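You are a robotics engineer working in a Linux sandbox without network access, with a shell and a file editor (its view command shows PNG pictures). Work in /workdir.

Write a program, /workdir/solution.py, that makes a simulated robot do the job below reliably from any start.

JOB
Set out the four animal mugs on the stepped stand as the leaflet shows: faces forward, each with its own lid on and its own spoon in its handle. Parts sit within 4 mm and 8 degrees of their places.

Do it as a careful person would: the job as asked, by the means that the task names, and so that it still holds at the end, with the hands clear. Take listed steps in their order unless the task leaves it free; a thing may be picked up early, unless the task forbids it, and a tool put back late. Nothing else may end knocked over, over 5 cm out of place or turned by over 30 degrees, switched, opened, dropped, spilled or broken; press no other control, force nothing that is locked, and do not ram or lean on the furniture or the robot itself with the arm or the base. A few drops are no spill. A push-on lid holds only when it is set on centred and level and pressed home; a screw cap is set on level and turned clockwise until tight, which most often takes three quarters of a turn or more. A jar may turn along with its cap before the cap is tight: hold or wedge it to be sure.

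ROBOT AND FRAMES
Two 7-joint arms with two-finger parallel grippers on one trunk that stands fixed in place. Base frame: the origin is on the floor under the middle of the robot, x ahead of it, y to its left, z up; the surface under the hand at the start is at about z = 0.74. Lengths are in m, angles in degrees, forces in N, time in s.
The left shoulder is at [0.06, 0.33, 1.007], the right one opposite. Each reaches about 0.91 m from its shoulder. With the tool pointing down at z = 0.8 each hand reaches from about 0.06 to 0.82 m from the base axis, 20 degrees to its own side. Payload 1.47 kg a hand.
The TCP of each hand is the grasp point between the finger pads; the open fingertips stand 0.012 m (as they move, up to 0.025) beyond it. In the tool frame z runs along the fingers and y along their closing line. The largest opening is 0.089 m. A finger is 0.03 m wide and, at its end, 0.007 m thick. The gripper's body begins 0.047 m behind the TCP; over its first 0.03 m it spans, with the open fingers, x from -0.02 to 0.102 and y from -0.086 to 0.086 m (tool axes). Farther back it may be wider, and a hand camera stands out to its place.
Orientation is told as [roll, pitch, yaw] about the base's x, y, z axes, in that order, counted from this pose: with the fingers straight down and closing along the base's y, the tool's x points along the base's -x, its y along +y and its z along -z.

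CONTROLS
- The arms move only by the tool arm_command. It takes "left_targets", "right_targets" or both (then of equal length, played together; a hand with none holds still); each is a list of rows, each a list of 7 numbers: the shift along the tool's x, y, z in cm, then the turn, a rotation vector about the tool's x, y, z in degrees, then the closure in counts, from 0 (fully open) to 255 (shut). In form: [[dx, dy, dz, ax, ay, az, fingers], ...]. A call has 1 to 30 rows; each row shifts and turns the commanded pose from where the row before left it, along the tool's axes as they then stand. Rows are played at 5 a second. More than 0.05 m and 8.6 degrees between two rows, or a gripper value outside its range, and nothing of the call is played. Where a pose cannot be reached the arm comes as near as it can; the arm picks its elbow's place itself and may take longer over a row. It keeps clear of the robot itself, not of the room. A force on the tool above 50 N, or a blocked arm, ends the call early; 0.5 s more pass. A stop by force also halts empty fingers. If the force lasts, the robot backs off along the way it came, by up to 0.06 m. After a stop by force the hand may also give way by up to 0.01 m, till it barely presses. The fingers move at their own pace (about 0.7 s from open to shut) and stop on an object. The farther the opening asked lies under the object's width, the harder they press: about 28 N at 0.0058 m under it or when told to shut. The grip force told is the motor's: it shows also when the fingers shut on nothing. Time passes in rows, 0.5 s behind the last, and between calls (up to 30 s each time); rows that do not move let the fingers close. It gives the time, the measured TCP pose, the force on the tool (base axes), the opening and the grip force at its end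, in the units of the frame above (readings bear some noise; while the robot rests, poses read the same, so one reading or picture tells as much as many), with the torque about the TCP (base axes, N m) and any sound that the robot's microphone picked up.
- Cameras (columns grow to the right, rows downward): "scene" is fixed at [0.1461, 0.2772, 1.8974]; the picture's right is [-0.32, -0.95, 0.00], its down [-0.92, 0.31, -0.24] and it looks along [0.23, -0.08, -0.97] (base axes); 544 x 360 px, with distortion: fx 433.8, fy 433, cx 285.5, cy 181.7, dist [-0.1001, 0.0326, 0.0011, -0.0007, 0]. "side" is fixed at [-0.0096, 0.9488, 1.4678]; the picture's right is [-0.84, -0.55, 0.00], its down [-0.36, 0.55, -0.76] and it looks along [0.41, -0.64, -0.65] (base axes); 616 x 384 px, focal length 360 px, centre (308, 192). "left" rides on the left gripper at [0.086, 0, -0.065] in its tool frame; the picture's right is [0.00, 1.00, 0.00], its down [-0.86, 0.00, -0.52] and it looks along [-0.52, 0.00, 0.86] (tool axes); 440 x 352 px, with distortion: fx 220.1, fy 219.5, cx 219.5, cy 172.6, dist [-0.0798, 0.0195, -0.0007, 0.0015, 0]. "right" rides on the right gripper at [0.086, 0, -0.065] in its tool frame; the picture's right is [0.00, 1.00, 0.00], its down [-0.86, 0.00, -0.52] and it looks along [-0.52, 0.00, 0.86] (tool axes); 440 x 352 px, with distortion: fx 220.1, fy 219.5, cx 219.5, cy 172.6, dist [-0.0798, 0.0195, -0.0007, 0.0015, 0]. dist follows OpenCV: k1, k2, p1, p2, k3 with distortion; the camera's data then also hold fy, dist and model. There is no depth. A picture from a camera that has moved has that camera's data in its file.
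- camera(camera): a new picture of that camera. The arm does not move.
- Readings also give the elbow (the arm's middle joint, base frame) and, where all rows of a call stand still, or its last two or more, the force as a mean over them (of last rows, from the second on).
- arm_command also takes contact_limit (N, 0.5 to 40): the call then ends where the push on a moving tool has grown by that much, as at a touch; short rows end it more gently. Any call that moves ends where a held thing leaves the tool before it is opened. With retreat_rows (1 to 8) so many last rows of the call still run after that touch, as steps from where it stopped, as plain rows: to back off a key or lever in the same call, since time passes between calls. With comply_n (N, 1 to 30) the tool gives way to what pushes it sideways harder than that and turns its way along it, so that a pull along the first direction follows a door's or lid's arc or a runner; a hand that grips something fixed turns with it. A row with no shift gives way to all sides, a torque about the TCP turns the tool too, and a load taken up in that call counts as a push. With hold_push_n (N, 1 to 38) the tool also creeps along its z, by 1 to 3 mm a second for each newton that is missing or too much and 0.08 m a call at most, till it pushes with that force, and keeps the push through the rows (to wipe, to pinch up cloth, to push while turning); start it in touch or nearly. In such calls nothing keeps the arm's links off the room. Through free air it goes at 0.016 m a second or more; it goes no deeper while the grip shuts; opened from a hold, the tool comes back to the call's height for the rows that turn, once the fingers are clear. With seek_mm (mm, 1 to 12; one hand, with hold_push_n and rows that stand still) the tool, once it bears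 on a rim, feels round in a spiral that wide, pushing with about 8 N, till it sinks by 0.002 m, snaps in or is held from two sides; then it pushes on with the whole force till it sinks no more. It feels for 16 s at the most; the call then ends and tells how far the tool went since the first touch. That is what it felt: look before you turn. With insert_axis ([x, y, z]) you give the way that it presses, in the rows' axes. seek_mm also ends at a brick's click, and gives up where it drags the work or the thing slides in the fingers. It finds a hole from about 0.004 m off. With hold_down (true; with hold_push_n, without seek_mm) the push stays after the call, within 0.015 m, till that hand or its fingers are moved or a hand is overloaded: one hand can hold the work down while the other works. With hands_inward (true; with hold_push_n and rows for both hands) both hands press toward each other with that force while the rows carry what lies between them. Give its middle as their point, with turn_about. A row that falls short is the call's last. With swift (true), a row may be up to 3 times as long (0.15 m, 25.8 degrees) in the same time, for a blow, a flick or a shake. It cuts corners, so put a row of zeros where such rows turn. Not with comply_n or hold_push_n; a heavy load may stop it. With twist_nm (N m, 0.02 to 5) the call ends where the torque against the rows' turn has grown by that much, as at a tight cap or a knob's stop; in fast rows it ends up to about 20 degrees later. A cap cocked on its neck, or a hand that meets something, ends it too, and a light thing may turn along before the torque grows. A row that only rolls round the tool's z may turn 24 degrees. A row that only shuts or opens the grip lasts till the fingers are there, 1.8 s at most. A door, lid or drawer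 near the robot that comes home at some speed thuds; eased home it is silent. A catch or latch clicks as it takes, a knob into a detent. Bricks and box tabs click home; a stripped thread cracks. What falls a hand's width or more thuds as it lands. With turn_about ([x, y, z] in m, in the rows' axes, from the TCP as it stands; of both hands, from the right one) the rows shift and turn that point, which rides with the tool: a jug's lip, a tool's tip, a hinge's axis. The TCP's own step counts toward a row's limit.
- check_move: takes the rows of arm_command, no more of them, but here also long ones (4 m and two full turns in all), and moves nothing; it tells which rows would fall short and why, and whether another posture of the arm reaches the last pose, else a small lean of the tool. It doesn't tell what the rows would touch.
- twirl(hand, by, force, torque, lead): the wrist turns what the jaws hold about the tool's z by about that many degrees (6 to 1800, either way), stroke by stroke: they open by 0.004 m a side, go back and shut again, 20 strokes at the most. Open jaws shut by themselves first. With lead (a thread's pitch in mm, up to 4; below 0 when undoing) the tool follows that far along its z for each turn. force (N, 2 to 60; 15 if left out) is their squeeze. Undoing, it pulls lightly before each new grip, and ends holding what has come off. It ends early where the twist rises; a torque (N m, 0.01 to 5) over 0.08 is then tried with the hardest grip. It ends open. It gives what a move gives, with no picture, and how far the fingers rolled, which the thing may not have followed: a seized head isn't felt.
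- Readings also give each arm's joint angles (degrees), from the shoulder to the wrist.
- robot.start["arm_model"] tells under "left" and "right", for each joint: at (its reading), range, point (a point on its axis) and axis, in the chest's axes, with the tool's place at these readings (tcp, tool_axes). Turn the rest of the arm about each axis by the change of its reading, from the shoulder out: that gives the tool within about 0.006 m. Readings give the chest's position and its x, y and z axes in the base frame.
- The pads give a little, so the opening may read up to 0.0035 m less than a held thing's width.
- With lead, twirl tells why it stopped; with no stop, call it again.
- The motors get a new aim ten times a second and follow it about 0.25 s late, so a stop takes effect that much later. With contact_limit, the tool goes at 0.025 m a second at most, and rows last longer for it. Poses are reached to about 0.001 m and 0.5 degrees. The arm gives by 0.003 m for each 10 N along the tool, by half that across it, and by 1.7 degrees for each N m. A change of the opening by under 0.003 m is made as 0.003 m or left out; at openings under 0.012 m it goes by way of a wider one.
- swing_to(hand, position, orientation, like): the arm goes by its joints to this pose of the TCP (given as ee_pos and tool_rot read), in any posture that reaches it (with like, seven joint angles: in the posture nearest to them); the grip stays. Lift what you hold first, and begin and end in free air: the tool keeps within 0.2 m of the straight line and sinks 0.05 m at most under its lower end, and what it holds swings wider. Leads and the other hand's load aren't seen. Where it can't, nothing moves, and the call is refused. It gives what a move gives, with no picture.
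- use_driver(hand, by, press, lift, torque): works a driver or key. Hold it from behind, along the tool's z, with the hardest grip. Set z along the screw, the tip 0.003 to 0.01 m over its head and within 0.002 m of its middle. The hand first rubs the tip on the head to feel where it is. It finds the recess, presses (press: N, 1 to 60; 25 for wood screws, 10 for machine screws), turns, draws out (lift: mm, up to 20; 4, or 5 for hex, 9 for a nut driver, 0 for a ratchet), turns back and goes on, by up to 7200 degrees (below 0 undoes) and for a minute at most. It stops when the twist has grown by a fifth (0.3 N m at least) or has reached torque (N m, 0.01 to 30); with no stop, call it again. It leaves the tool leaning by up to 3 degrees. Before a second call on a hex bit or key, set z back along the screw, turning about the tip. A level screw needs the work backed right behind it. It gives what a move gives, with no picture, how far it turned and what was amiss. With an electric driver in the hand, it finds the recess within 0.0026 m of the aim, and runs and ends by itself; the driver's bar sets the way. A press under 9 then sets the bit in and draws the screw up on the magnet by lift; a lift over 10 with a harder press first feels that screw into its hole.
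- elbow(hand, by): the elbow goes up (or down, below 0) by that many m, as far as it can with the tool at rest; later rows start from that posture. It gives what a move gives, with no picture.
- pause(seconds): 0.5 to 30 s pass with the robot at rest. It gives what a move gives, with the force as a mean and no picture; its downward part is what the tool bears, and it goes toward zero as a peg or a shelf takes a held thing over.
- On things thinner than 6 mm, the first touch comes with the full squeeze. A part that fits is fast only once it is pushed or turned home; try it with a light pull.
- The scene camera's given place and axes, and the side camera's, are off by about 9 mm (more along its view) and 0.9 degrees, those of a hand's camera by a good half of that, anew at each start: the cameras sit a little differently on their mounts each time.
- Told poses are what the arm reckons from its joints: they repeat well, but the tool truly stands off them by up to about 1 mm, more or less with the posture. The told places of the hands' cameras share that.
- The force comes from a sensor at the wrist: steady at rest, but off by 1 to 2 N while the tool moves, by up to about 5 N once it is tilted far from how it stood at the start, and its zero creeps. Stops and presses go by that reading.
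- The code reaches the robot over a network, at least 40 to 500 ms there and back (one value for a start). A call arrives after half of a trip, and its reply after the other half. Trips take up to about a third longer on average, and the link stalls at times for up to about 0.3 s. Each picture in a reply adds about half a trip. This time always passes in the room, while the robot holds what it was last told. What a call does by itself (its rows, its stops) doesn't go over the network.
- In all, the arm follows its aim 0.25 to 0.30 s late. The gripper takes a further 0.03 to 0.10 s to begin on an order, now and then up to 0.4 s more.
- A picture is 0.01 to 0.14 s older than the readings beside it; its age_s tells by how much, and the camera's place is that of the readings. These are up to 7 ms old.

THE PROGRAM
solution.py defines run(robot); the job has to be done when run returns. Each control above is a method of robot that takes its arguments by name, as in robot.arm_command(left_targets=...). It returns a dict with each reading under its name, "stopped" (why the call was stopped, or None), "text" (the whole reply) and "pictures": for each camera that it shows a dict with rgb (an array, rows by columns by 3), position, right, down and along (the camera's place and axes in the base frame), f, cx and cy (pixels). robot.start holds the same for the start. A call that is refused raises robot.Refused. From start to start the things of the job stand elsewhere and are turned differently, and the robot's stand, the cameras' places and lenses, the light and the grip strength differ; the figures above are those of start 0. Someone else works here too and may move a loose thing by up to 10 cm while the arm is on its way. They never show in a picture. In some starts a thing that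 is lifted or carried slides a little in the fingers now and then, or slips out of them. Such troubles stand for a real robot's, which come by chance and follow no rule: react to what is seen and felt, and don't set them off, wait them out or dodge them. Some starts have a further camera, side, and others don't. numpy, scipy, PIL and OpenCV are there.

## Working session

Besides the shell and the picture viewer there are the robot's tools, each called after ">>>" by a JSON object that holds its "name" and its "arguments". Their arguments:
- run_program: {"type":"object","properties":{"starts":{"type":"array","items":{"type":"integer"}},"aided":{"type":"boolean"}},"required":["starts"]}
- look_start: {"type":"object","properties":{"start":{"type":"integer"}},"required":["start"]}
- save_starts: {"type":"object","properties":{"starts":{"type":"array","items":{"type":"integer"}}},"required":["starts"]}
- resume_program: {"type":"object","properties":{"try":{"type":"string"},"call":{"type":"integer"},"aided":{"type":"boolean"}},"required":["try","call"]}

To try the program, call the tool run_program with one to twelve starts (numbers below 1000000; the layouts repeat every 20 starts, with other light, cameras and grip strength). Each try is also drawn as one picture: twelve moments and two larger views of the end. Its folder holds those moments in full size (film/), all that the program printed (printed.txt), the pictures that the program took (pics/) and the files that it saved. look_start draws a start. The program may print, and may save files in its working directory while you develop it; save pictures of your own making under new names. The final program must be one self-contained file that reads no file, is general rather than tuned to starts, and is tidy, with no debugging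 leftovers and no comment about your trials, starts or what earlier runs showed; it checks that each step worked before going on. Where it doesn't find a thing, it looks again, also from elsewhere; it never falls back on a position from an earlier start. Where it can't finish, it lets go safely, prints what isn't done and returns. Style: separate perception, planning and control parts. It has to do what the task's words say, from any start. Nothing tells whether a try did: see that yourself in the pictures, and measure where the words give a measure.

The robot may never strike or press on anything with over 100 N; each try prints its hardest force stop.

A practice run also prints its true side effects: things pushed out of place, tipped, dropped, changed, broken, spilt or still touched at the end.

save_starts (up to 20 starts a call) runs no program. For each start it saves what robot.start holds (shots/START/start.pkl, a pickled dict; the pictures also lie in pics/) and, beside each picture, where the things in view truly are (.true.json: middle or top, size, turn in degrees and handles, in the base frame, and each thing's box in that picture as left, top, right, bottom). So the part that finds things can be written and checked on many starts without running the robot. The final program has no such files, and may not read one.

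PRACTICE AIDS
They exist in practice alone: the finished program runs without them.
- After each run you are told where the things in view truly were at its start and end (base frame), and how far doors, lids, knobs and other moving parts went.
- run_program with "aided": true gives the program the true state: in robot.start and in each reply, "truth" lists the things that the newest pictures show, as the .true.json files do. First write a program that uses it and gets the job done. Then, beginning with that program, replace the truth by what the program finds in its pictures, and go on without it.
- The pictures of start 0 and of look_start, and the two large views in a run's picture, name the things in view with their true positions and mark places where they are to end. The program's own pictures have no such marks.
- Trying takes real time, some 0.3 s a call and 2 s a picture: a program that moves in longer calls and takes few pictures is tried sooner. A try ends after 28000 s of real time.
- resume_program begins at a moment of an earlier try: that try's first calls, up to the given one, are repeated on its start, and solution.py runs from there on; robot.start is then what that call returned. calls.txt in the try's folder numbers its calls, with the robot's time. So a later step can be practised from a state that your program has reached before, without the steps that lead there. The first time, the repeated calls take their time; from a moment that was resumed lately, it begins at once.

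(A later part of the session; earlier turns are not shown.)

```bash
cd /workdir; wc -l src/*.py dev_job1.py; cat src/a_geometry.py
```

```text
  204 src/a_geometry.py
  601 src/b_perception.py
  330 src/c_planning.py
  116 src/d_control.py
  128 dev_job1.py
 1379 total
"""Set out four animal mugs, with their lids and spoons, on the stepped stand.

Parts: geometry (poses, shapes, the display), perception (models fitted to the
hand cameras' pictures), planning (reach, clearance, grasps), control (the
hands) and the job that ties them together. Units are metres and radians.
"""
import functools
import itertools
from dataclasses import dataclass, field

import cv2
import numpy as np
from scipy.ndimage import gaussian_filter1d
from scipy.optimize import linear_sum_assignment
from scipy.spatial import ConvexHull
from scipy.spatial.transform import Rotation

# =============================================================================
# Geometry
# =============================================================================

DEG = np.pi / 180
UP = np.array([0.0, 0.0, 1.0])


def shift(x=0.0, y=0.0, z=0.0):
    pose = np.eye(4)
    pose[:3, 3] = x, y, z
    return pose


def turn(x=0.0, y=0.0, z=0.0):
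    """The pose that turns by the given rotation vector."""
    pose = np.eye(4)
    pose[:3, :3] = cv2.Rodrigues(np.array([x, y, z], float))[0]
    return pose


def upright(x, y, z, yaw):
    return shift(x, y, z) @ turn(z=yaw)


def nudge(step):
    """The pose of a six-vector: shift, then rotation vector."""
    return shift(*step[:3]) @ turn(*step[3:])


def inverse(pose):
    return np.linalg.inv(pose)


def carry(pose, points):
    """Points given in the frame of a pose (or of a stack of poses), in its parent frame."""
    return points @ np.swapaxes(pose[..., :3, :3], -1, -2) + (
        pose[..., None, :3, 3] if np.ndim(points) > 1 else pose[..., :3, 3])


def rotvec_of(pose):
    return Rotation.from_matrix(pose[..., :3, :3]).as_rotvec()


def yaw_of(pose):
    return np.arctan2(pose[1, 0] - pose[0, 1], pose[0, 0] + pose[1, 1])


def tilt_of(pose):
    return np.arccos(np.clip(pose[2, 2], -1, 1))


def apart(a, b):
    """Distance and angle between two poses."""
    between = inverse(a) @ b
    return np.linalg.norm(between[:3, 3]), np.linalg.norm(rotvec_of(between))


def blend(a, b, fractions):
    """Poses on the straight way from a to b."""
    axis = rotvec_of(inverse(a) @ b)
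    return np.array([shift(*(f * (b - a)[:3, 3])) @ a @ turn(*(f * axis)) for f in fractions])


def wrap(angle):
    return (angle + np.pi) % (2 * np.pi) - np.pi


def unit(vectors):
    return vectors / np.maximum(np.linalg.norm(vectors, axis=-1, keepdims=True), 1e-12)


def grid(*axes):
    return np.stack(np.meshgrid(*axes, indexing="ij"), -1).reshape(-1, len(axes))


def circle(x, y, z, radius, count):
    angles = np.arange(count) * 2 * np.pi / count
    return np.c_[x + radius * np.cos(angles), y + radius * np.sin(angles), np.full(count, z)]


# A part's frame has its origin under its middle, x to the viewer's right (where
# the handle is) and its face toward -y. The stand's frame is laid out alike.
TABLE = 0.74
ANIMALS = ("frog", "bunny", "koala", "fox")  # in the leaflet's order: upper step first
RINGS = {"bunny": (-0.095, 0.060, 0.062), "frog": (0.060, 0.060, 0.062),
         "fox": (-0.095, -0.055, 0.024), "koala": (0.060, -0.055, 0.024)}
RING_RADII = (0.036, 0.0425)
STAND_HALF = (0.1498, 0.1148)
STEP_HEIGHTS = (0.0225, 0.0606)
MUG_HEIGHT, MUG_RADIUS, MUG_BORE = 0.072, 0.037, 0.033
TUBE_X, TUBE_TOP, TUBE_RADIUS, TUBE_BORE = 0.064, 0.068, 0.0085, 0.0042
LID_RADIUS, LID_EDGE, LID_SEAT = 0.039, 0.0107, 0.065
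KNOB_RADIUS, KNOB_TOP = 0.0085, 0.037
SPOON_LENGTH, SPOON_SEAT = 0.110, 0.020
SOCKET_FLOOR, SOCKET_TOP, SOCKETS = 0.008, 0.036, (-0.078, -0.026, 0.026, 0.078)
LEAFLET_SIZE, LEAFLET_LEAN = (0.42, 0.305), 29.8 * DEG
CARTON_SIZE = (0.26, 0.17, 0.12)


def slab(x, y, z, rounding=0.0, frame=np.eye(4)):
    """A solid over the given spans whose upright edges are rounded."""
    spans = np.array([x, y, z], float)
    return frame @ shift(*spans.mean(1)), np.diff(spans)[:, 0] / 2, rounding


def drum(radius, z, x=0.0):
    return slab((x - radius, x + radius), (-radius, radius), z, radius)


SOLIDS = {
    "mug": [drum(MUG_RADIUS, (0, MUG_HEIGHT)),
            slab((0.03, TUBE_X + TUBE_RADIUS), (-TUBE_RADIUS, TUBE_RADIUS), (0.01, TUBE_TOP), 0.008)],
    "lid": [drum(LID_RADIUS, (0.006, 0.015)), drum(KNOB_RADIUS, (0, KNOB_TOP)),
            slab((0.02, 0.04), (-0.005, 0.005), (0.012, 0.042), 0.004),
            slab((-0.04, -0.02), (-0.005, 0.005), (0.012, 0.042), 0.004)],
    "spoon": [drum(0.0035, (0, 0.08)), slab((-0.012, 0.012), (-0.004, 0.004), (0.075, SPOON_LENGTH))],
    "stand": [slab((-0.15, 0.15), (-0.115, 0.115), (0, STEP_HEIGHTS[0])),
              slab((-0.15, 0.15), (0, 0.115), (0, STEP_HEIGHTS[1]))],
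    "block": [slab((-0.105, 0.105), (-0.028, 0.028), (0, 0.014)),
              slab((-0.09, 0.09), (-0.012, 0.012), (0, SOCKET_TOP), 0.012)],
    "leaflet": [slab((-0.215, 0.215), (-0.005, 0.2), (0, LEAFLET_SIZE[1]), 0, turn(x=-LEAFLET_LEAN))],
    "carton": [slab((-0.135, 0.135), (0, CARTON_SIZE[1]), (0, CARTON_SIZE[2]))],
    "arm base": [drum(0.075, (-0.27, -0.06)), drum(0.12, (-0.06, 0.3))],
}


@dataclass(eq=False)
class Thing:
    kind: str
    animal: str = None
    pose: np.ndarray = None  # None while its place is unknown

    def __str__(self):
        return f"{self.animal} {self.kind}" if self.animal else self.kind


class World:
    """What is known of the things on the table."""

    def __init__(self, shoulders):
        self.parts = [Thing(kind, animal) for kind in ("mug", "lid", "spoon") for animal in ANIMALS]
        self.stand, self.block = Thing("stand"), Thing("block")
        self.leaflet, self.carton = Thing("leaflet"), Thing("carton")
        self.things = self.parts + [self.stand, self.block, self.leaflet, self.carton]
        self.things += [Thing("arm base", pose=shift(*shoulder)) for shoulder in shoulders]

    def part(self, kind, animal):
        return next(p for p in self.parts if (p.kind, p.animal) == (kind, animal))

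    def known(self, without=()):
        return [t for t in self.things if t.pose is not None and t not in without]

    def base_of(self, part):
        """The thing that a part is set on."""
        return self.stand if part.kind == "mug" else self.part("mug", part.animal)

    def goal_of(self, part):
        seat = {"mug": RINGS[part.animal], "lid": (0, 0, LID_SEAT), "spoon": (TUBE_X, 0, SPOON_SEAT)}
        return self.base_of(part).pose @ shift(*seat[part.kind])


class Setback(Exception):
    """A step did not work out; the job looks again and makes a new plan."""


# The hand. FINGERS_DOWN is the tool's orientation at roll, pitch and yaw zero.
FINGERS_DOWN = np.diag([-1.0, 1.0, -1.0, 1.0])
CAMERA_TILT = 31.1 * DEG
CAMERA_ON_TOOL = shift(0.086, 0, -0.065) @ turn(y=-CAMERA_TILT) @ turn(z=90 * DEG)
WIDE_OPEN = 0.0889


def tip_reach(opening):
    """How far the fingertips stand beyond the TCP; they swing out as they close."""
    return np.sqrt(0.055 ** 2 - (0.035465 - (WIDE_OPEN - opening) / 2) ** 2) - 0.030039


# A finger's cross-section: outward from its pad and along the tool from its tip.
FINGER_OUTLINE = [(0, 0), (0.007, 0), (0, -0.012), (0.008, -0.012), (0, -0.024), (0.011, -0.024), (0, -0.037),
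                  (0.014, -0.035), (0.023, -0.043), (0.032, -0.051), (0.042, -0.059), (0.042, -0.075),
                  (0.016, -0.055)]


def finger_points(opening, side, section=FINGER_OUTLINE):
    return np.array([(x, side * (opening / 2 + y), tip_reach(opening) + z)
                     for y, z in section for x in (-0.015, -0.005, 0.005, 0.015)])
```

```bash
cd /workdir; cat src/b_perception.py | head -420
```

```text
# =============================================================================
# Perception
# =============================================================================

def ramp(values, low, high):
    return np.clip((values - low) / (high - low), 0, 1)


def sample(image, pixels):
    """The image's values at an array of rows of pixel positions; zero outside it."""
    return cv2.remap(image, pixels.astype(np.float32), None, cv2.INTER_LINEAR)


class Camera:
    """What a hand camera's pictures share: how it sits on its mount, and its colour cast."""

    def __init__(self):
        self.mount = np.eye(4)
        self.calibrated = False
        self.wood = None  # the table's chroma


class View:
    """A picture without lens distortion, with maps of its tints and edges."""
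    BORDER = 16

    def __init__(self, camera, picture, opening):
        self.camera = camera
        self.told = shift(*picture["position"])
        axes = np.array([picture["right"], picture["down"], picture["along"]]).T
        self.told[:3, :3] = Rotation.from_matrix(axes).as_matrix()
        self.focal = picture["f"]
        self.centre = np.array([picture["cx"], picture["cy"]]) + self.BORDER
        lens = [[picture["f"], 0, picture["cx"]], [0, picture.get("fy", picture["f"]), picture["cy"]], [0, 0, 1]]
        self.lens = np.array([[self.focal, 0, self.centre[0]], [0, self.focal, self.centre[1]], [0, 0, 1]])
        rows, columns = picture["rgb"].shape[:2]
        u, v = cv2.initUndistortRectifyMap(np.array(lens), np.array(picture.get("dist", np.zeros(5))), None, self.lens,
                                           (columns + 2 * self.BORDER, rows + 2 * self.BORDER), cv2.CV_32FC1)
        self.rgb = cv2.remap(picture["rgb"].astype(np.float32), u, v, cv2.INTER_CUBIC,
                             borderMode=cv2.BORDER_REPLICATE).clip(0, 255)
        framed = (u > 2) & (u < columns - 3) & (v > 2) & (v < 0.915 * rows)
        self.free = (framed & ~self.fingers(opening)).astype(np.float32)
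        self.legible = self.free * ramp(self.rgb.max(2), 254, 244).clip(0.03, 1)  # clipped colours mislead
        self.tints = self.find_tints()
        self.grain = self.find_grain()

    @property
    def pose(self):
        return self.told @ self.camera.mount

    def pixels(self, seen):
        """Where points given in the camera's frame show."""
        return self.centre + self.focal * seen[..., :2] / np.maximum(seen[..., 2:], 1e-3)

    def project(self, points):
        return self.pixels(carry(inverse(self.pose), points))

    def level(self, height):
        """The homography from x and y on a level plane to the picture."""
        return self.lens @ (inverse(self.pose) @ shift(z=height))[:3, [0, 1, 3]]

    def cover(self, clouds, margin=0):
        """Mask of the picture within the hulls of clouds of points in the camera's frame."""
        mask = np.zeros(self.rgb.shape[:2], np.uint8)
        for seen in clouds:
            if (seen[:, 2] > 0.005).any():
                hull = cv2.convexHull(self.pixels(seen).clip(-4000, 4000).round().astype(np.int32))
                cv2.fillConvexPoly(mask, hull, 1)
        return cv2.dilate(mask, cv2.getStructuringElement(cv2.MORPH_ELLIPSE, (2 * margin + 1,) * 2)) > 0

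    def silhouette(self, things, margin=0):
        return self.cover([carry(inverse(self.pose) @ thing.pose, piece.points)
                           for thing in things for piece in shape_of(thing.kind, thing.animal).pieces], margin)

    def fingers(self, opening):
        to_camera = inverse(CAMERA_ON_TOOL @ self.camera.mount)
        links = [finger_points(opening, side, outline) for side in (-1, 1)
                 for outline in (FINGER_OUTLINE[:8], FINGER_OUTLINE[6:])]
        return self.cover([carry(to_camera, link) for link in links], 4 if self.camera.calibrated else 18)

    def find_tints(self):
        """How much each pixel looks like each glaze, pale or wooden, judged against the table's colour."""
        logs = np.log(cv2.GaussianBlur(self.rgb, (0, 0), 0.8) + 4)
        chroma = logs[..., :2] - logs[..., 1:]
        if self.camera.wood is None:
            on_table = self.project(grid(np.arange(0.25, 0.7, 0.01), np.arange(-0.3, 0.75, 0.01), [TABLE]))[None]
            found = sample(chroma, on_table)[sample(self.legible, on_table) > 0.9]
            found = found[found.sum(1) > np.percentile(found.sum(1), 40)]
            found = found[::1 + len(found) // 600]
            alike = np.linalg.norm(found[:, None] - found, axis=2) < 0.05
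            self.camera.wood = found[alike[np.argmax(alike.sum(1))]].mean(0)
        chroma -= self.camera.wood - (0.24, 0.32)  # now zero for white
        warm, red = chroma @ np.float32([0.6, 0.8]), chroma @ np.float32([0.8, -0.6])
        lit = ramp(self.rgb.max(2), 18, 36)
        pale = ramp(warm, 0.30, 0.16) * ramp(np.abs(red), 0.16, 0.08) * lit
        return {"frog": ramp(-red, 0.12, 0.3) * lit, "fox": ramp(warm, 0.53, 0.68) * ramp(red, -0.1, 0) * lit,
                "bunny": ramp(red, 0.08, 0.17) * ramp(warm, 0.5, 0.38) * lit,
                "koala": pale * ramp(warm, 0.14, 0.02), "pale": pale,
                "wood": ramp(np.abs(warm - 0.4), 0.22, 0.14) * ramp(np.abs(red), 0.14, 0.08) * lit}

    def find_grain(self):
        """The direction of the edges as a double-angle vector, whose length tells how clear they are."""
        smooth = cv2.GaussianBlur(self.rgb, (0, 0), 0.8)
        scale = 8 * (cv2.GaussianBlur(smooth, (0, 0), 2) + 20)
        du, dv = cv2.Sobel(smooth, -1, 1, 0) / scale, cv2.Sobel(smooth, -1, 0, 1) / scale
        tensor = cv2.GaussianBlur(np.dstack([(du * du).sum(2), (dv * dv).sum(2), (du * dv).sum(2)]), (0, 0), 0.9)
        uu, vv, uv = np.moveaxis(tensor, 2, 0)
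        return np.dstack([uu - vv, 2 * uv]) * (self.free / (uu + vv + 0.06 ** 2))[..., None]

    def edges(self, pixels, normals, reach):
        """How far along each normal the nearest clear edge lies, and how clear it is."""
        steps = np.arange(-reach - 3, reach + 3.1, 0.5)
        profile = sample(self.rgb, pixels[:, None] + steps[:, None] * normals[:, None])
        slope = 2 * gaussian_filter1d(profile, 1.4, axis=1, order=1) / (profile.mean(1, keepdims=True) + 20)
        slope, steps = np.linalg.norm(slope, axis=2)[:, 4:-4], steps[4:-4]
        left, middle, right = slope[:, :-2], slope[:, 1:-1], slope[:, 2:]
        peaks = middle * ((middle >= left) & (middle > right))
        best = np.arange(len(pixels)), np.argmax(peaks * np.exp(-(steps[1:-1] / reach) ** 2), axis=1)
        bend = np.minimum(left - 2 * middle + right, -1e-9)[best]
        return steps[1:-1][best[1]] + (0.25 * (left - right)[best] / bend).clip(-0.5, 0.5), peaks[best]


# --- Models of the things, and their outlines in a view ----------------------

class Piece:
    """A convex piece of a thing's shape."""

    def __init__(self, *clouds):
        self.points = np.vstack(clouds)
        self.planes = np.unique(ConvexHull(self.points).equations.round(5), axis=0)
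        self.centre = (self.points.min(0) + self.points.max(0)) / 2
        self.radius = np.linalg.norm(self.points - self.centre, axis=1).max()

    def hides(self, points, eye, slack):
        """Which points lie behind or in this piece, made smaller by `slack`, as seen from the eye."""
        hidden = np.linalg.norm(np.cross(unit(points - eye), self.centre - eye), axis=1) < self.radius - slack
        if hidden.any():
            start = points[hidden] @ self.planes[:, :3].T + self.planes[:, 3] + slack
            end = self.planes[:, :3] @ eye + self.planes[:, 3] + slack
            crossing = start / np.where(start == end, 1e-12, start - end)
            enters = np.where(start > 0, np.where(end > 0, np.inf, crossing), 0).max(1)
            hidden[hidden] = enters < np.where(end > 0, crossing, 1).min(1, where=start <= 0, initial=1)
        return hidden


@dataclass
class Shape:
    pieces: list
    creases: list = field(default_factory=list)  # closed loops that show as edges inside the silhouette


def lathe(*levels, x=0.0):
    """A round piece from pairs of height and radius."""
    return Piece(*[circle(x, 0, z, r, 48 if r > 0.02 else 20) for z, r in levels])


def loft(levels, side=1):
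    """A piece from level ellipses, in millimetres: height, middle's x, half width and half depth."""
    return Piece(*[(circle(0, 0, 0, 1, 16) * (a, b, 1) + (side * x, 0, z)) / 1000 for z, x, a, b in levels])


def box(x, y, z, frame=np.eye(4)):
    return Piece(carry(frame, grid(x, y, z)))


def rectangle(x, y, z):
    return grid(x, y, [z])[[0, 1, 3, 2]]


EARS = {
    "bunny": [(14, 27.7, 5.1, 2.3), (22.3, 29.1, 6.2, 3.5), (28.2, 29.7, 6.8, 3.7), (37.5, 31.2, 4, 2.2),
              (43.6, 32.4, 2, 1.1)],
    "frog": [(12.8, 27.9, 6.9, 3.1), (19.6, 28.2, 9.3, 5), (24.8, 28.6, 6.6, 3.6), (28.8, 29.5, 3.6, 2)],
    "fox": [(12.8, 27, 11.1, 5.3), (24.6, 28.6, 7.4, 3.6), (35.1, 31.3, 1, 0.4)],
    "koala": [(13.2, 28.3, 8.1, 4), (21.5, 28.8, 11.2, 6.1), (28.7, 29, 8.7, 4.2), (33.9, 30.2, 4.8, 2.7)],
}
SPOON_BOWL = [(72, 0, 3.3, 2), (81, 0, 9, 3.8), (90, 0, 11.7, 3.8), (101, 0, 9.3, 3), (109.3, 0, 3.2, 1)]


@functools.lru_cache(maxsize=None)
def shape_of(kind, animal):
    if kind == "mug":
        return Shape([lathe((0, 0.032), (0.010, 0.036), (0.03, 0.0378), (MUG_HEIGHT, MUG_RADIUS)),
                      lathe((0.0105, TUBE_RADIUS), (TUBE_TOP, TUBE_RADIUS), x=TUBE_X)],
                     [circle(0, 0, MUG_HEIGHT, MUG_RADIUS, 48), circle(0, 0, MUG_HEIGHT, MUG_BORE, 48),
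                      circle(TUBE_X, 0, TUBE_TOP, TUBE_RADIUS, 20), circle(TUBE_X, 0, 0.0658, TUBE_BORE, 20)])
    if kind == "lid":
        return Shape([lathe((LID_EDGE - 0.0005, LID_RADIUS), (LID_EDGE, LID_RADIUS), (0.018, 0.012)),
                      lathe((0.016, 0.008), (0.0337, 0.0088), (KNOB_TOP - 0.001, 0.004)),
                      loft(EARS[animal], 1), loft(EARS[animal], -1)])
    if kind == "spoon":
        return Shape([lathe((0, 0.0032), (0.075, 0.0033)), loft(SPOON_BOWL)])
    if kind == "stand":
        (x, y), (low, high) = STAND_HALF, STEP_HEIGHTS
        return Shape([box((-x, x), (-y, 0.01), (0, low)), box((-x, x), (0, y), (0, high))],
                     [rectangle((-x, x), (-y, y), low), rectangle((-x, x), (0, y), high)]
                     + [circle(u, v, z + 0.0003, r, 48) for u, v, z in RINGS.values() for r in RING_RADII])
    if kind == "block":
        return Shape([box((-0.1045, 0.1045), (-0.0275, 0.0275), (0, SOCKET_FLOOR))]
                     + [lathe((0.007, 0.012), (SOCKET_TOP, 0.012), x=x) for x in SOCKETS],
                     [circle(x, 0, SOCKET_TOP, r, 20) for x in SOCKETS for r in (0.005, 0.012)])
    if kind == "leaflet":
        width, height = LEAFLET_SIZE
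        return Shape([box((-width / 2, width / 2), (0, 0.002), (0, height), turn(x=-LEAFLET_LEAN))])
    if kind == "carton":
        width, depth, height = CARTON_SIZE
        return Shape([box((-width / 2, width / 2), (0, depth), (0, height))])
    return Shape([])


def hidden_by(things, points, eye, slack):
    """Which of the points the things hide from the eye."""
    hidden = np.zeros(len(points), bool)
    for thing in things:
        pieces = shape_of(thing.kind, thing.animal).pieces
        if thing.kind in HANDLING and not (
                np.linalg.norm(np.cross(unit(points - eye), thing.pose[:3, 3] - eye), axis=1) < 0.12).any():
            continue
        to_thing = inverse(thing.pose)
        local, local_eye = carry(to_thing, points), carry(to_thing, eye)
        for piece in pieces:
            hidden |= piece.hides(local, local_eye, slack)
    return hidden


def outline(view, thing, others=(), spacing=2.5):
    """Points (in the thing's frame) on the edges that it shows in a view, and their normals in the picture."""
    shape, to_camera = shape_of(thing.kind, thing.animal), inverse(view.pose) @ thing.pose
    loops = list(shape.creases)
    for piece in shape.pieces:
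        pixels = view.pixels(carry(to_camera, piece.points)).astype(np.float32)
        loops.append(piece.points[cv2.convexHull(pixels, returnPoints=False)[:, 0]])
    starts, ends = np.vstack(loops), np.vstack([np.roll(loop, -1, 0) for loop in loops])
    seen = carry(to_camera, np.stack([starts, ends]))
    ways = np.diff(view.pixels(seen), axis=0)[0] * (seen[..., 2].min(0) > 0.03)[:, None]
    travelled = np.r_[0, np.cumsum(np.linalg.norm(ways, axis=1))]
    spacing *= 1 if thing.kind in HANDLING else 2
    at = np.interp(np.arange(spacing / 2, travelled[-1], spacing), travelled, np.arange(len(travelled)))
    index = at.astype(int)
    points = starts[index] + (at - index)[:, None] * (ends - starts)[index]
    normals = unit(ways[index]) @ [[0, -1], [1, 0]]
    good = np.zeros(len(points), bool)
    if len(points):
        good = sample(view.free, view.pixels(carry(to_camera, points))[None])[0] > 0.99
    if good.any():
        creased = index[good, None] < sum(map(len, shape.creases))
        placed, eye = carry(thing.pose, points[good] + 0.0025 * UP * creased), view.pose[:3, 3]
        good[good] = ~(hidden_by([thing], placed, eye, 0.0003)
                       | hidden_by([t for t in others if t is not thing], placed, eye, -0.0005))
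    return points[good], normals[good]


# --- Fitting models to edges -------------------------------------------------

def edge_scores(views, thing, others, offsets):
    """How well the pictures' edges run along the thing's outline, for each shift of the thing."""
    total, count = np.zeros(len(offsets)), 0
    for view in views:
        points, normals = outline(view, thing, others)
        if len(points):
            grain = sample(view.grain, view.project(carry(thing.pose, points) + offsets[:, None]))
            total += (grain * np.c_[normals[:, 0] ** 2 - normals[:, 1] ** 2, 2 * normals.prod(1)]).sum((1, 2))
            count += len(points)
    return total / (count + 20)


def spread(span, step):
    return np.arange(-round(span / step), round(span / step) + 1) * step


def align(views, thing, others, offsets, turns):
    """Shifts the thing by one of the offsets, and turns it by so many degrees, to where it matches best."""
    start, found = thing.pose, []
    for angle in turns:
        thing.pose = start @ turn(z=angle * DEG)
        scores = edge_scores(views, thing, others, offsets)
        found.append((scores.max(), shift(*offsets[scores.argmax()]) @ thing.pose))
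    thing.pose = max(found, key=lambda pair: pair[0])[1]


STANDING = np.array([0.01, 0.01, 1e-5, 1e-5, 1e-5, 20 * DEG])  # how unsure the pose of a standing thing is
HELD = np.array([0.002, 0.002, 0.004, 1.5 * DEG, 1.5 * DEG, 5 * DEG])
MOUNT_PLAY = np.array([0.005, 0.005, 0.005, 0.6 * DEG, 0.6 * DEG, 0.6 * DEG])


def fit(views, doubts, others=(), cameras=(), reaches=(2.5, 2, 1.5, 1.5), pivot=np.zeros(3)):
    """Refines the poses of things, and the mounts of the given cameras, on the edges in the views.

    `doubts` tells for each thing how far its pose may be off, as a shift and a turn about the pivot.
    """
    unknowns = list(doubts) + list(cameras)
    anchors = [thing.pose @ shift(*pivot) for thing in doubts] + [camera.mount for camera in cameras]
    stiffness = np.concatenate(list(doubts.values()) + [MOUNT_PLAY] * len(cameras)) ** -2.0
    state = np.zeros((len(unknowns), 6))
    for reach in reaches:
        matches = []
        for view, thing in itertools.product(views, doubts):
            points, normals = outline(view, thing, others)
            if len(points) > 5:
                pixels = view.project(carry(thing.pose, points))
                offsets, strengths = view.edges(pixels, normals, reach)
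                matches.append((view, thing, points, normals, (pixels * normals).sum(1) + offsets,
                                ramp(strengths, 0.02, 0.15)))
        for _ in range(5):
            normal, pull = np.diag(stiffness), -stiffness * state.ravel()
            for view, thing, points, normals, targets, weights in matches:
                to_camera = inverse(view.pose) @ thing.pose
                seen = carry(to_camera, points)
                errors = (view.pixels(seen) * normals).sum(1) - targets
                slopes = np.c_[normals, -(normals * seen[:, :2]).sum(1) / seen[:, 2]] * view.focal / seen[:, 2:]
                own = slopes @ to_camera[:3, :3]
                rates = np.zeros((len(points), len(unknowns), 6))
                rates[:, unknowns.index(thing)] = np.c_[own, np.cross(points - pivot, own)]
                if view.camera in cameras:
                    rates[:, unknowns.index(view.camera)] = -np.c_[slopes, np.cross(seen, slopes)]
                rates = rates.reshape(len(points), -1)
                weighted = rates.T * weights / (1 + (errors / (0.35 * reach)) ** 2)
                normal += weighted @ rates
                pull -= weighted @ errors
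            state += np.linalg.solve(normal, pull).reshape(-1, 6)
            for unknown, anchor, step in zip(unknowns, anchors, state):
                if unknown in cameras:
                    unknown.mount = anchor @ nudge(step)
                else:
                    unknown.pose = anchor @ nudge(step) @ shift(*-pivot)


# --- Finding things by their tints -------------------------------------------

def disc(x, y, z, radius):
    return np.vstack([circle(x, y, z, radius * share, count) for share, count in ((0.35, 5), (0.7, 10), (1, 15))])


def strip(x, y, z):
    """Points on a level patch over the given spans."""
    return grid(*(np.linspace(low, high, 1 + int((high - low) / 0.008)) for low, high in (x, y)), [z])


def template_of(kind, animal):
    """What a thing looks like: level groups of points, each with a tint and its weight for or against."""
    if kind == "mug":
        return [(animal, 0.5, circle(0, 0, MUG_HEIGHT, 0.035, 32)), (animal, 0.3, circle(0, 0, 0.04, 0.037, 32)),
                (animal, 0.4, circle(TUBE_X, 0, TUBE_TOP, 0.006, 8)), ("pale", 0.4, disc(0, 0, MUG_HEIGHT, 0.024)),
                (animal, -0.4, disc(0, 0, MUG_HEIGHT, 0.024)), (animal, -0.6, circle(0, 0, 0.06, 0.058, 32)[3:-2])]
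    if kind == "lid":
        return [(animal, 1.0, disc(0, 0, 0.013, 0.033)), (animal, -1.0, circle(0, 0, LID_EDGE, 0.048, 32))]
    if kind == "spoon":
        tint = "pale" if animal == "koala" else animal  # a thin grey stem blurs into the wood behind it
        return ([(tint, 0.2, np.array([[0, 0, z]])) for z in (0.045, 0.06, 0.075, 0.087, 0.1)]
                + [(tint, -0.4, circle(0, 0, z, 0.022, 12)) for z in (0.06, 0.087)])
    if kind == "stand":
        (x, y), (low, high) = STAND_HALF, STEP_HEIGHTS
        around = strip((-x - 0.02, x + 0.02), (-y - 0.02, y + 0.02), 0.04)
        return ([(animal, 0.3, circle(*RINGS[animal], 0.039, 32)) for animal in ANIMALS if animal != "koala"]
                + [("pale", 0.5, strip((-x, x), (0, y), high)), ("pale", 0.5, strip((-x, x), (-y, 0), low)),
                   ("pale", -1.0, around[(np.abs(around[:, :2]) > (x + 0.008, y + 0.008)).any(1)])])
    if kind == "leaflet":
        half, slope = LEAFLET_SIZE[0] / 2, np.tan(LEAFLET_LEAN)
        return ([("pale", 0.25, strip((-half, half), (slope * z,) * 2, z)) for z in (0.006, 0.04, 0.1, 0.16)]
                + [("pale", -0.8, strip((-half, half), (-0.025, -0.008), 0))]
                + [("pale", -0.4, strip(span, (0, 0.02), 0.015))
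                   for span in ((-half - 0.03, -half - 0.008), (half + 0.008, half + 0.03))])
    label = 0.1  # the carton's label
    return ([("pale", 0.34, strip((-label, label), (0, 0), z)) for z in (0.02, 0.04, 0.06)]
            + [("pale", -0.7, strip((-label, label), (0.01, 0.05), CARTON_SIZE[2])),
               ("pale", -0.5, strip((-label, label), (-0.03, -0.01), 0))]
            + [("pale", -0.3, strip((x, x + 0.016), (0, 0), 0.04)) for x in (-0.13, 0.114)])


class Chart:
    """A plan of part of the table, on which the views' tints are laid level by level."""
    CELL = 0.004

    def __init__(self, views, low, high, masked=()):
        self.views, self.low = views, np.array(low)
        self.size = tuple(int(n) for n in (np.array(high) - low) / self.CELL)
        self.spots = self.low + self.CELL * np.indices(self.size).T
        self.weights = [view.legible * ~view.silhouette(masked, 2) for view in views]
        self.layers = {}

    def layer(self, tint, height):
        if (tint, height) not in self.layers:
            cells = np.array([[self.CELL, 0, self.low[0]], [0, self.CELL, self.low[1]], [0, 0, 1]])
            total = 0
            for view, weight in zip(self.views, self.weights):
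                homography = view.level(height) @ cells
                ahead = np.indices(self.size).T @ homography[2, :2] + homography[2, 2] > 0.03
                total += ahead[..., None] * cv2.warpPerspective(np.dstack([view.tints[tint] * weight, weight]), homography,
                                                                self.size, flags=cv2.INTER_LINEAR | cv2.WARP_INVERSE_MAP)
            self.layers[tint, height] = total[..., 0] / np.maximum(total[..., 1], 0.5)
        return self.layers[tint, height]

    def gather(self, layer, points, yaw):
        """For each spot, the layer's mean over the points as they lie around that spot."""
        cells = np.round(carry(turn(z=yaw), points)[:, :2] / self.CELL).astype(int)
        half = np.abs(cells).max()
        kernel = np.zeros((2 * half + 1,) * 2, np.float32)
        np.add.at(kernel, (half + cells[:, 1], half + cells[:, 0]), 1 / len(cells))
        return cv2.filter2D(layer, -1, kernel, borderType=cv2.BORDER_CONSTANT)

    def scores(self, template, yaws, level=TABLE):
        """How well a template matches, for each yaw and spot."""
        return np.array([sum(weight * self.gather(self.layer(tint, level + points[0, 2]), points, yaw)
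                             for tint, weight, points in template) for yaw in yaws])

    def peaks(self, scores, yaws, count, level=TABLE, allowed=None):
        """The best few poses, well apart from each other, with their scores."""
        best, found = scores.max(0), []
        if allowed is not None:
            best[~allowed] = -np.inf
        for _ in range(count):
            row, column = np.unravel_index(best.argmax(), best.shape)
            if best[row, column] > 0:
                spot = self.spots[row, column]
                found.append((best[row, column], upright(*spot, level, yaws[scores[:, row, column].argmax()])))
                best[np.linalg.norm(self.spots - spot, axis=2) < 0.03] = -np.inf
        return found
```

```bash
cd /workdir; sed -n 420,610p src/b_perception.py
```

```text
# --- Which side of a lid is its front ----------------------------------------

# The marks on the front of the ears: how far they stand out, their half width and half height,
# and how they differ from the glaze in the logarithms of red, green and blue.
MARKS = {"frog": (0.0052, 0.003, 0.004, (0, -1.6, 0)), "bunny": (0.004, 0.003, 0.004, (0, 1.4, 1.4)),
         "fox": (0.0045, 0.003, 0.004, (0, 0, 1.0)), "koala": (0.0061, 0.001, 0.003, (2.0, 2.0, 2.0))}


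def mark_strengths(view, lid, others):
    """How clearly each ear in sight bears a mark on the side that is turned to the camera; 1 is clear."""
    depth, width, height, contrast = MARKS[lid.animal]
    side = np.sign(carry(inverse(lid.pose), view.pose[:3, 3])[1])
    middle, flanks = grid((-0.3, 0.3), [0], (-0.4, 0, 0.4)), grid((-1.6, 1.6), [0], (-0.4, 0, 0.4))
    patches = grid(np.linspace(-0.0008, 0.0008, 5), [0], (-0.001, 0, 0.001))[:, None] + np.vstack(
        [middle, flanks]) * (width, 0, height)
    strengths = []
    for x in (-0.0284, 0.0284):
        points = carry(lid.pose, (patches + (x, side * depth, 0.022)).reshape(-1, 3))
        pixels = view.project(points).reshape(len(patches), -1, 2)
        if sample(view.free, pixels).min() > 0.99 and not hidden_by(
                [t for t in others if t is not lid], points, view.pose[:3, 3], -0.001).any():
            shade = np.log(sample(view.rgb, pixels) + 4) @ contrast
            strengths.append((shade[:, :6].mean(1) - shade[:, 6:].mean(1)).max())
    return strengths


# --- Keeping the world up to date --------------------------------------------

def glaze_share(views, part, others):
    """The share of the part's visible surface that has its own tint."""
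    own = seen = 0
    for view in views:
        eye = view.pose[:3, 3]
        ahead = [t for t in others if t is not part and (t.kind, part.kind) != ("stand", "mug")
                 and np.linalg.norm(t.pose[:3, 3] - eye) < np.linalg.norm(part.pose[:3, 3] - eye) + 0.02]
        hollow = [carry(inverse(view.pose) @ part.pose, circle(0, 0, MUG_HEIGHT, MUG_BORE, 24))] * (part.kind == "mug")
        weights = view.legible * (view.silhouette([part]) & ~view.silhouette(ahead) & ~view.cover(hollow))
        own, seen = own + (weights * view.tints[part.animal]).sum(), seen + weights.sum()
    return (own + 10) / (seen + 20)


def best_views(views, thing, count):
    """The views that show most of the thing."""
    sizes = [len(outline(view, thing)[0]) for view in views]
    return [views[i] for i in np.argsort(sizes)[::-1][:count] if sizes[i] > 10]


class Perception:
    """Finds and measures the things of a world in views."""
    TABLE_SPAN = (0.1, -0.6), (1.1, 1.0)
    FACING_ROBOT = np.arange(-134, -45, 2) * DEG

    def __init__(self, world):
        self.world = world
        self.cameras = {"left": Camera(), "right": Camera()}
        self.table = None  # its outline

    def match(self, views, thing):
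        """How well the pictures' edges bear the thing out: 0 by chance, 1 at best."""
        return edge_scores(views, thing, self.world.known(), np.zeros((1, 3)))[0]

    def refine(self, views, thing, span=0.006, turns=range(-12, 13, 3)):
        """Fits a standing thing near its believed pose; gives its match."""
        views, others = best_views(views, thing, 5), self.world.known()
        if not views:
            return 0.0
        step = max(0.001, min(apart(view.pose, thing.pose)[0] / view.focal for view in views))
        offsets = grid(spread(span, step), spread(span, step), [0])
        if thing.kind == "lid":
            align(views, thing, others, offsets, [0])
            fit(views, {thing: STANDING}, others, reaches=(2,))
            offsets = np.zeros((1, 3))
        align(views, thing, others, offsets, turns)
        fit(views, {thing: STANDING}, others)
        return self.match(views, thing)

    def in_hand(self, view, part, tool):
        """Fits a held part, which may have slid between the pads; gives its match."""
        others = self.world.known()
        offsets = grid(spread(0.005, 0.001), spread(0.001, 0.001), spread(0.016, 0.001)) @ tool[:3, :3].T
        align([view], part, others, offsets, range(-9, 10, 3))
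        fit([view], {part: HELD}, others, reaches=(5, 4, 3, 2, 1.5), pivot=carry(inverse(part.pose), tool[:3, 3]))
        return self.match([view], part)

    def choose(self, views, thing, peaks, span=0.01, least=0.3):
        """Gives the thing the pose, out of those that its tints suggest, that fits best; if any does."""
        found = [(least, None)]
        for score, thing.pose in peaks:
            if score > 0.6 * peaks[0][0]:
                match = self.refine(views, thing, span, range(0, 180, 4) if thing.kind == "lid" else range(-12, 13, 2))
                found.append((np.sqrt(max(match, 0) * min(score, 1)), thing.pose))
                if DEBUG: DEBUG.append((str(thing), round(float(score), 2), round(float(match), 2), thing.pose[:2, 3].round(3)))
        thing.pose = max(found, key=lambda pair: pair[0])[1]
        return thing.pose is not None

    def on_table(self, chart, margin):
        mask = np.zeros(chart.spots.shape[:2], np.uint8)
        cv2.fillConvexPoly(mask, ((self.table - chart.low) / chart.CELL).round().astype(np.int32), 1)
        return cv2.distanceTransform(mask, cv2.DIST_L2, 3) * chart.CELL > margin

    def room(self, chart, thing, level, margin):
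        """The spots where a thing could stand on a level without being inside another."""
        points = np.insert(chart.spots, 2, level + 0.012, axis=2)[:, :, None]
        return self.on_table(chart, 0.01) & (clearance(points, self.world.known([thing]), table=False) > margin)

    def find_table(self, views):
        chart = Chart(views, *self.TABLE_SPAN)
        wood = cv2.morphologyEx((chart.layer("wood", TABLE) > 0.5).astype(np.uint8), cv2.MORPH_OPEN, np.ones((3, 3)))
        joined = cv2.morphologyEx(wood, cv2.MORPH_CLOSE, np.ones((9, 9)))
        _, labels, sizes, _ = cv2.connectedComponentsWithStats(joined)
        top = chart.spots[labels == 1 + np.argmax(sizes[1:, cv2.CC_STAT_AREA])]
        self.table = cv2.boxPoints(cv2.minAreaRect(top.astype(np.float32)))

    def find_stand(self, views):
        """Finds the stand, and by it roughly how the cameras sit."""
        stand, chart, yaws = self.world.stand, Chart(views, *self.TABLE_SPAN), np.arange(0, 360, 4) * DEG
        for _, stand.pose in chart.peaks(chart.scores(template_of("stand", None), yaws), yaws, 1,
                                         allowed=self.on_table(chart, 0.08)):
            fit(views, {stand: STANDING}, cameras=list(self.cameras.values()), reaches=(10, 8, 6, 4, 3, 2))
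            if DEBUG: DEBUG.append(("stand", round(float(_), 2), round(float(self.match(views, stand)), 2)))
            if self.match(views, stand) < 0.25:
                stand.pose = None
                for camera in self.cameras.values():
                    camera.mount = np.eye(4)

    def find_backdrop(self, views, thing):
        """Finds the leaflet or the carton, which the hands have to keep clear of."""
        chart = Chart(views, *self.TABLE_SPAN, masked=self.world.known())
        scores = chart.scores(template_of(thing.kind, None), self.FACING_ROBOT)
        self.choose(views, thing, chart.peaks(scores, self.FACING_ROBOT, 2, allowed=self.on_table(chart, 0.06)))

    def find_part(self, views, part, around=None):
        """Finds a mug or a lid that stands on the table, anywhere or around a spot."""
        part.pose = None
        span = self.TABLE_SPAN if around is None else (around[:2] - 0.22, around[:2] + 0.22)
        chart, yaws = Chart(views, *span), np.arange(0, 360 if part.kind == "mug" else 1, 10) * DEG
        scores = chart.scores(template_of(part.kind, part.animal), yaws)
        return self.choose(views, part, chart.peaks(scores, yaws, 4, allowed=self.room(chart, part, TABLE, 0.025)))

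    def find_block(self, views):
        """Finds the block by its row of spoons, and which spoon stands where in it."""
        block, spoons = self.world.block, [p for p in self.world.parts if p.kind == "spoon" and p.pose is None]
        chart = Chart(views, *self.TABLE_SPAN, masked=self.world.known([block]))
        singles = [chart.scores(template_of("spoon", p.animal), [0], TABLE + SOCKET_FLOOR)[0] for p in spoons]
        sockets, any_spoon = grid(SOCKETS, [0], [0]), np.sqrt(np.max(singles, axis=0).clip(0))
        scores = np.array([chart.gather(any_spoon, sockets, yaw) for yaw in self.FACING_ROBOT]) * 4 / len(spoons)
        peaks = chart.peaks(scores, self.FACING_ROBOT, 3, allowed=self.room(chart, block, TABLE, 0.025))
        if self.choose(views, block, peaks, span=0.006, least=0.2):
            cells = ((carry(block.pose, sockets)[None, :, :2] - chart.low) / chart.CELL)
            fits = np.array([sample(cv2.dilate(single, np.ones((3, 3))), cells)[0] for single in singles])
            if DEBUG: DEBUG.append(fits.round(2))
            for i, j in zip(*linear_sum_assignment(-fits)):
                if fits[i, j] > 0.12:
                    spoons[i].pose = block.pose @ shift(SOCKETS[j], 0, SOCKET_FLOOR) @ turn(x=1.7 * DEG)

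    def find_all(self, views):
        """Looks in the views for whatever has not been found so far."""
        world = self.world
        self.find_table(views)
        if world.stand.pose is None:
            self.find_stand(views)
        for thing in (world.leaflet, world.carton):
            if thing.pose is None:
                self.find_backdrop(views, thing)
        for kind, animal in itertools.product(("lid", "mug"), ("frog", "bunny", "fox", "koala")):
            if world.part(kind, animal).pose is None:
                self.find_part(views, world.part(kind, animal))
        if any(p.pose is None for p in world.parts if p.kind == "spoon"):
            self.find_block(views)

    def calibrate(self, views):
        """Fits the cameras' mounts together with the poses of the things that have clear edges."""
        things = [t for t in self.world.known() if t.kind in ("stand", "mug", "lid")]
        fit(views, {t: STANDING for t in things}, self.world.known(), list(self.cameras.values()),
            reaches=(5, 3, 2, 1.5, 1.5))
        for camera in self.cameras.values():
            camera.calibrated = True


DEBUG = []
```

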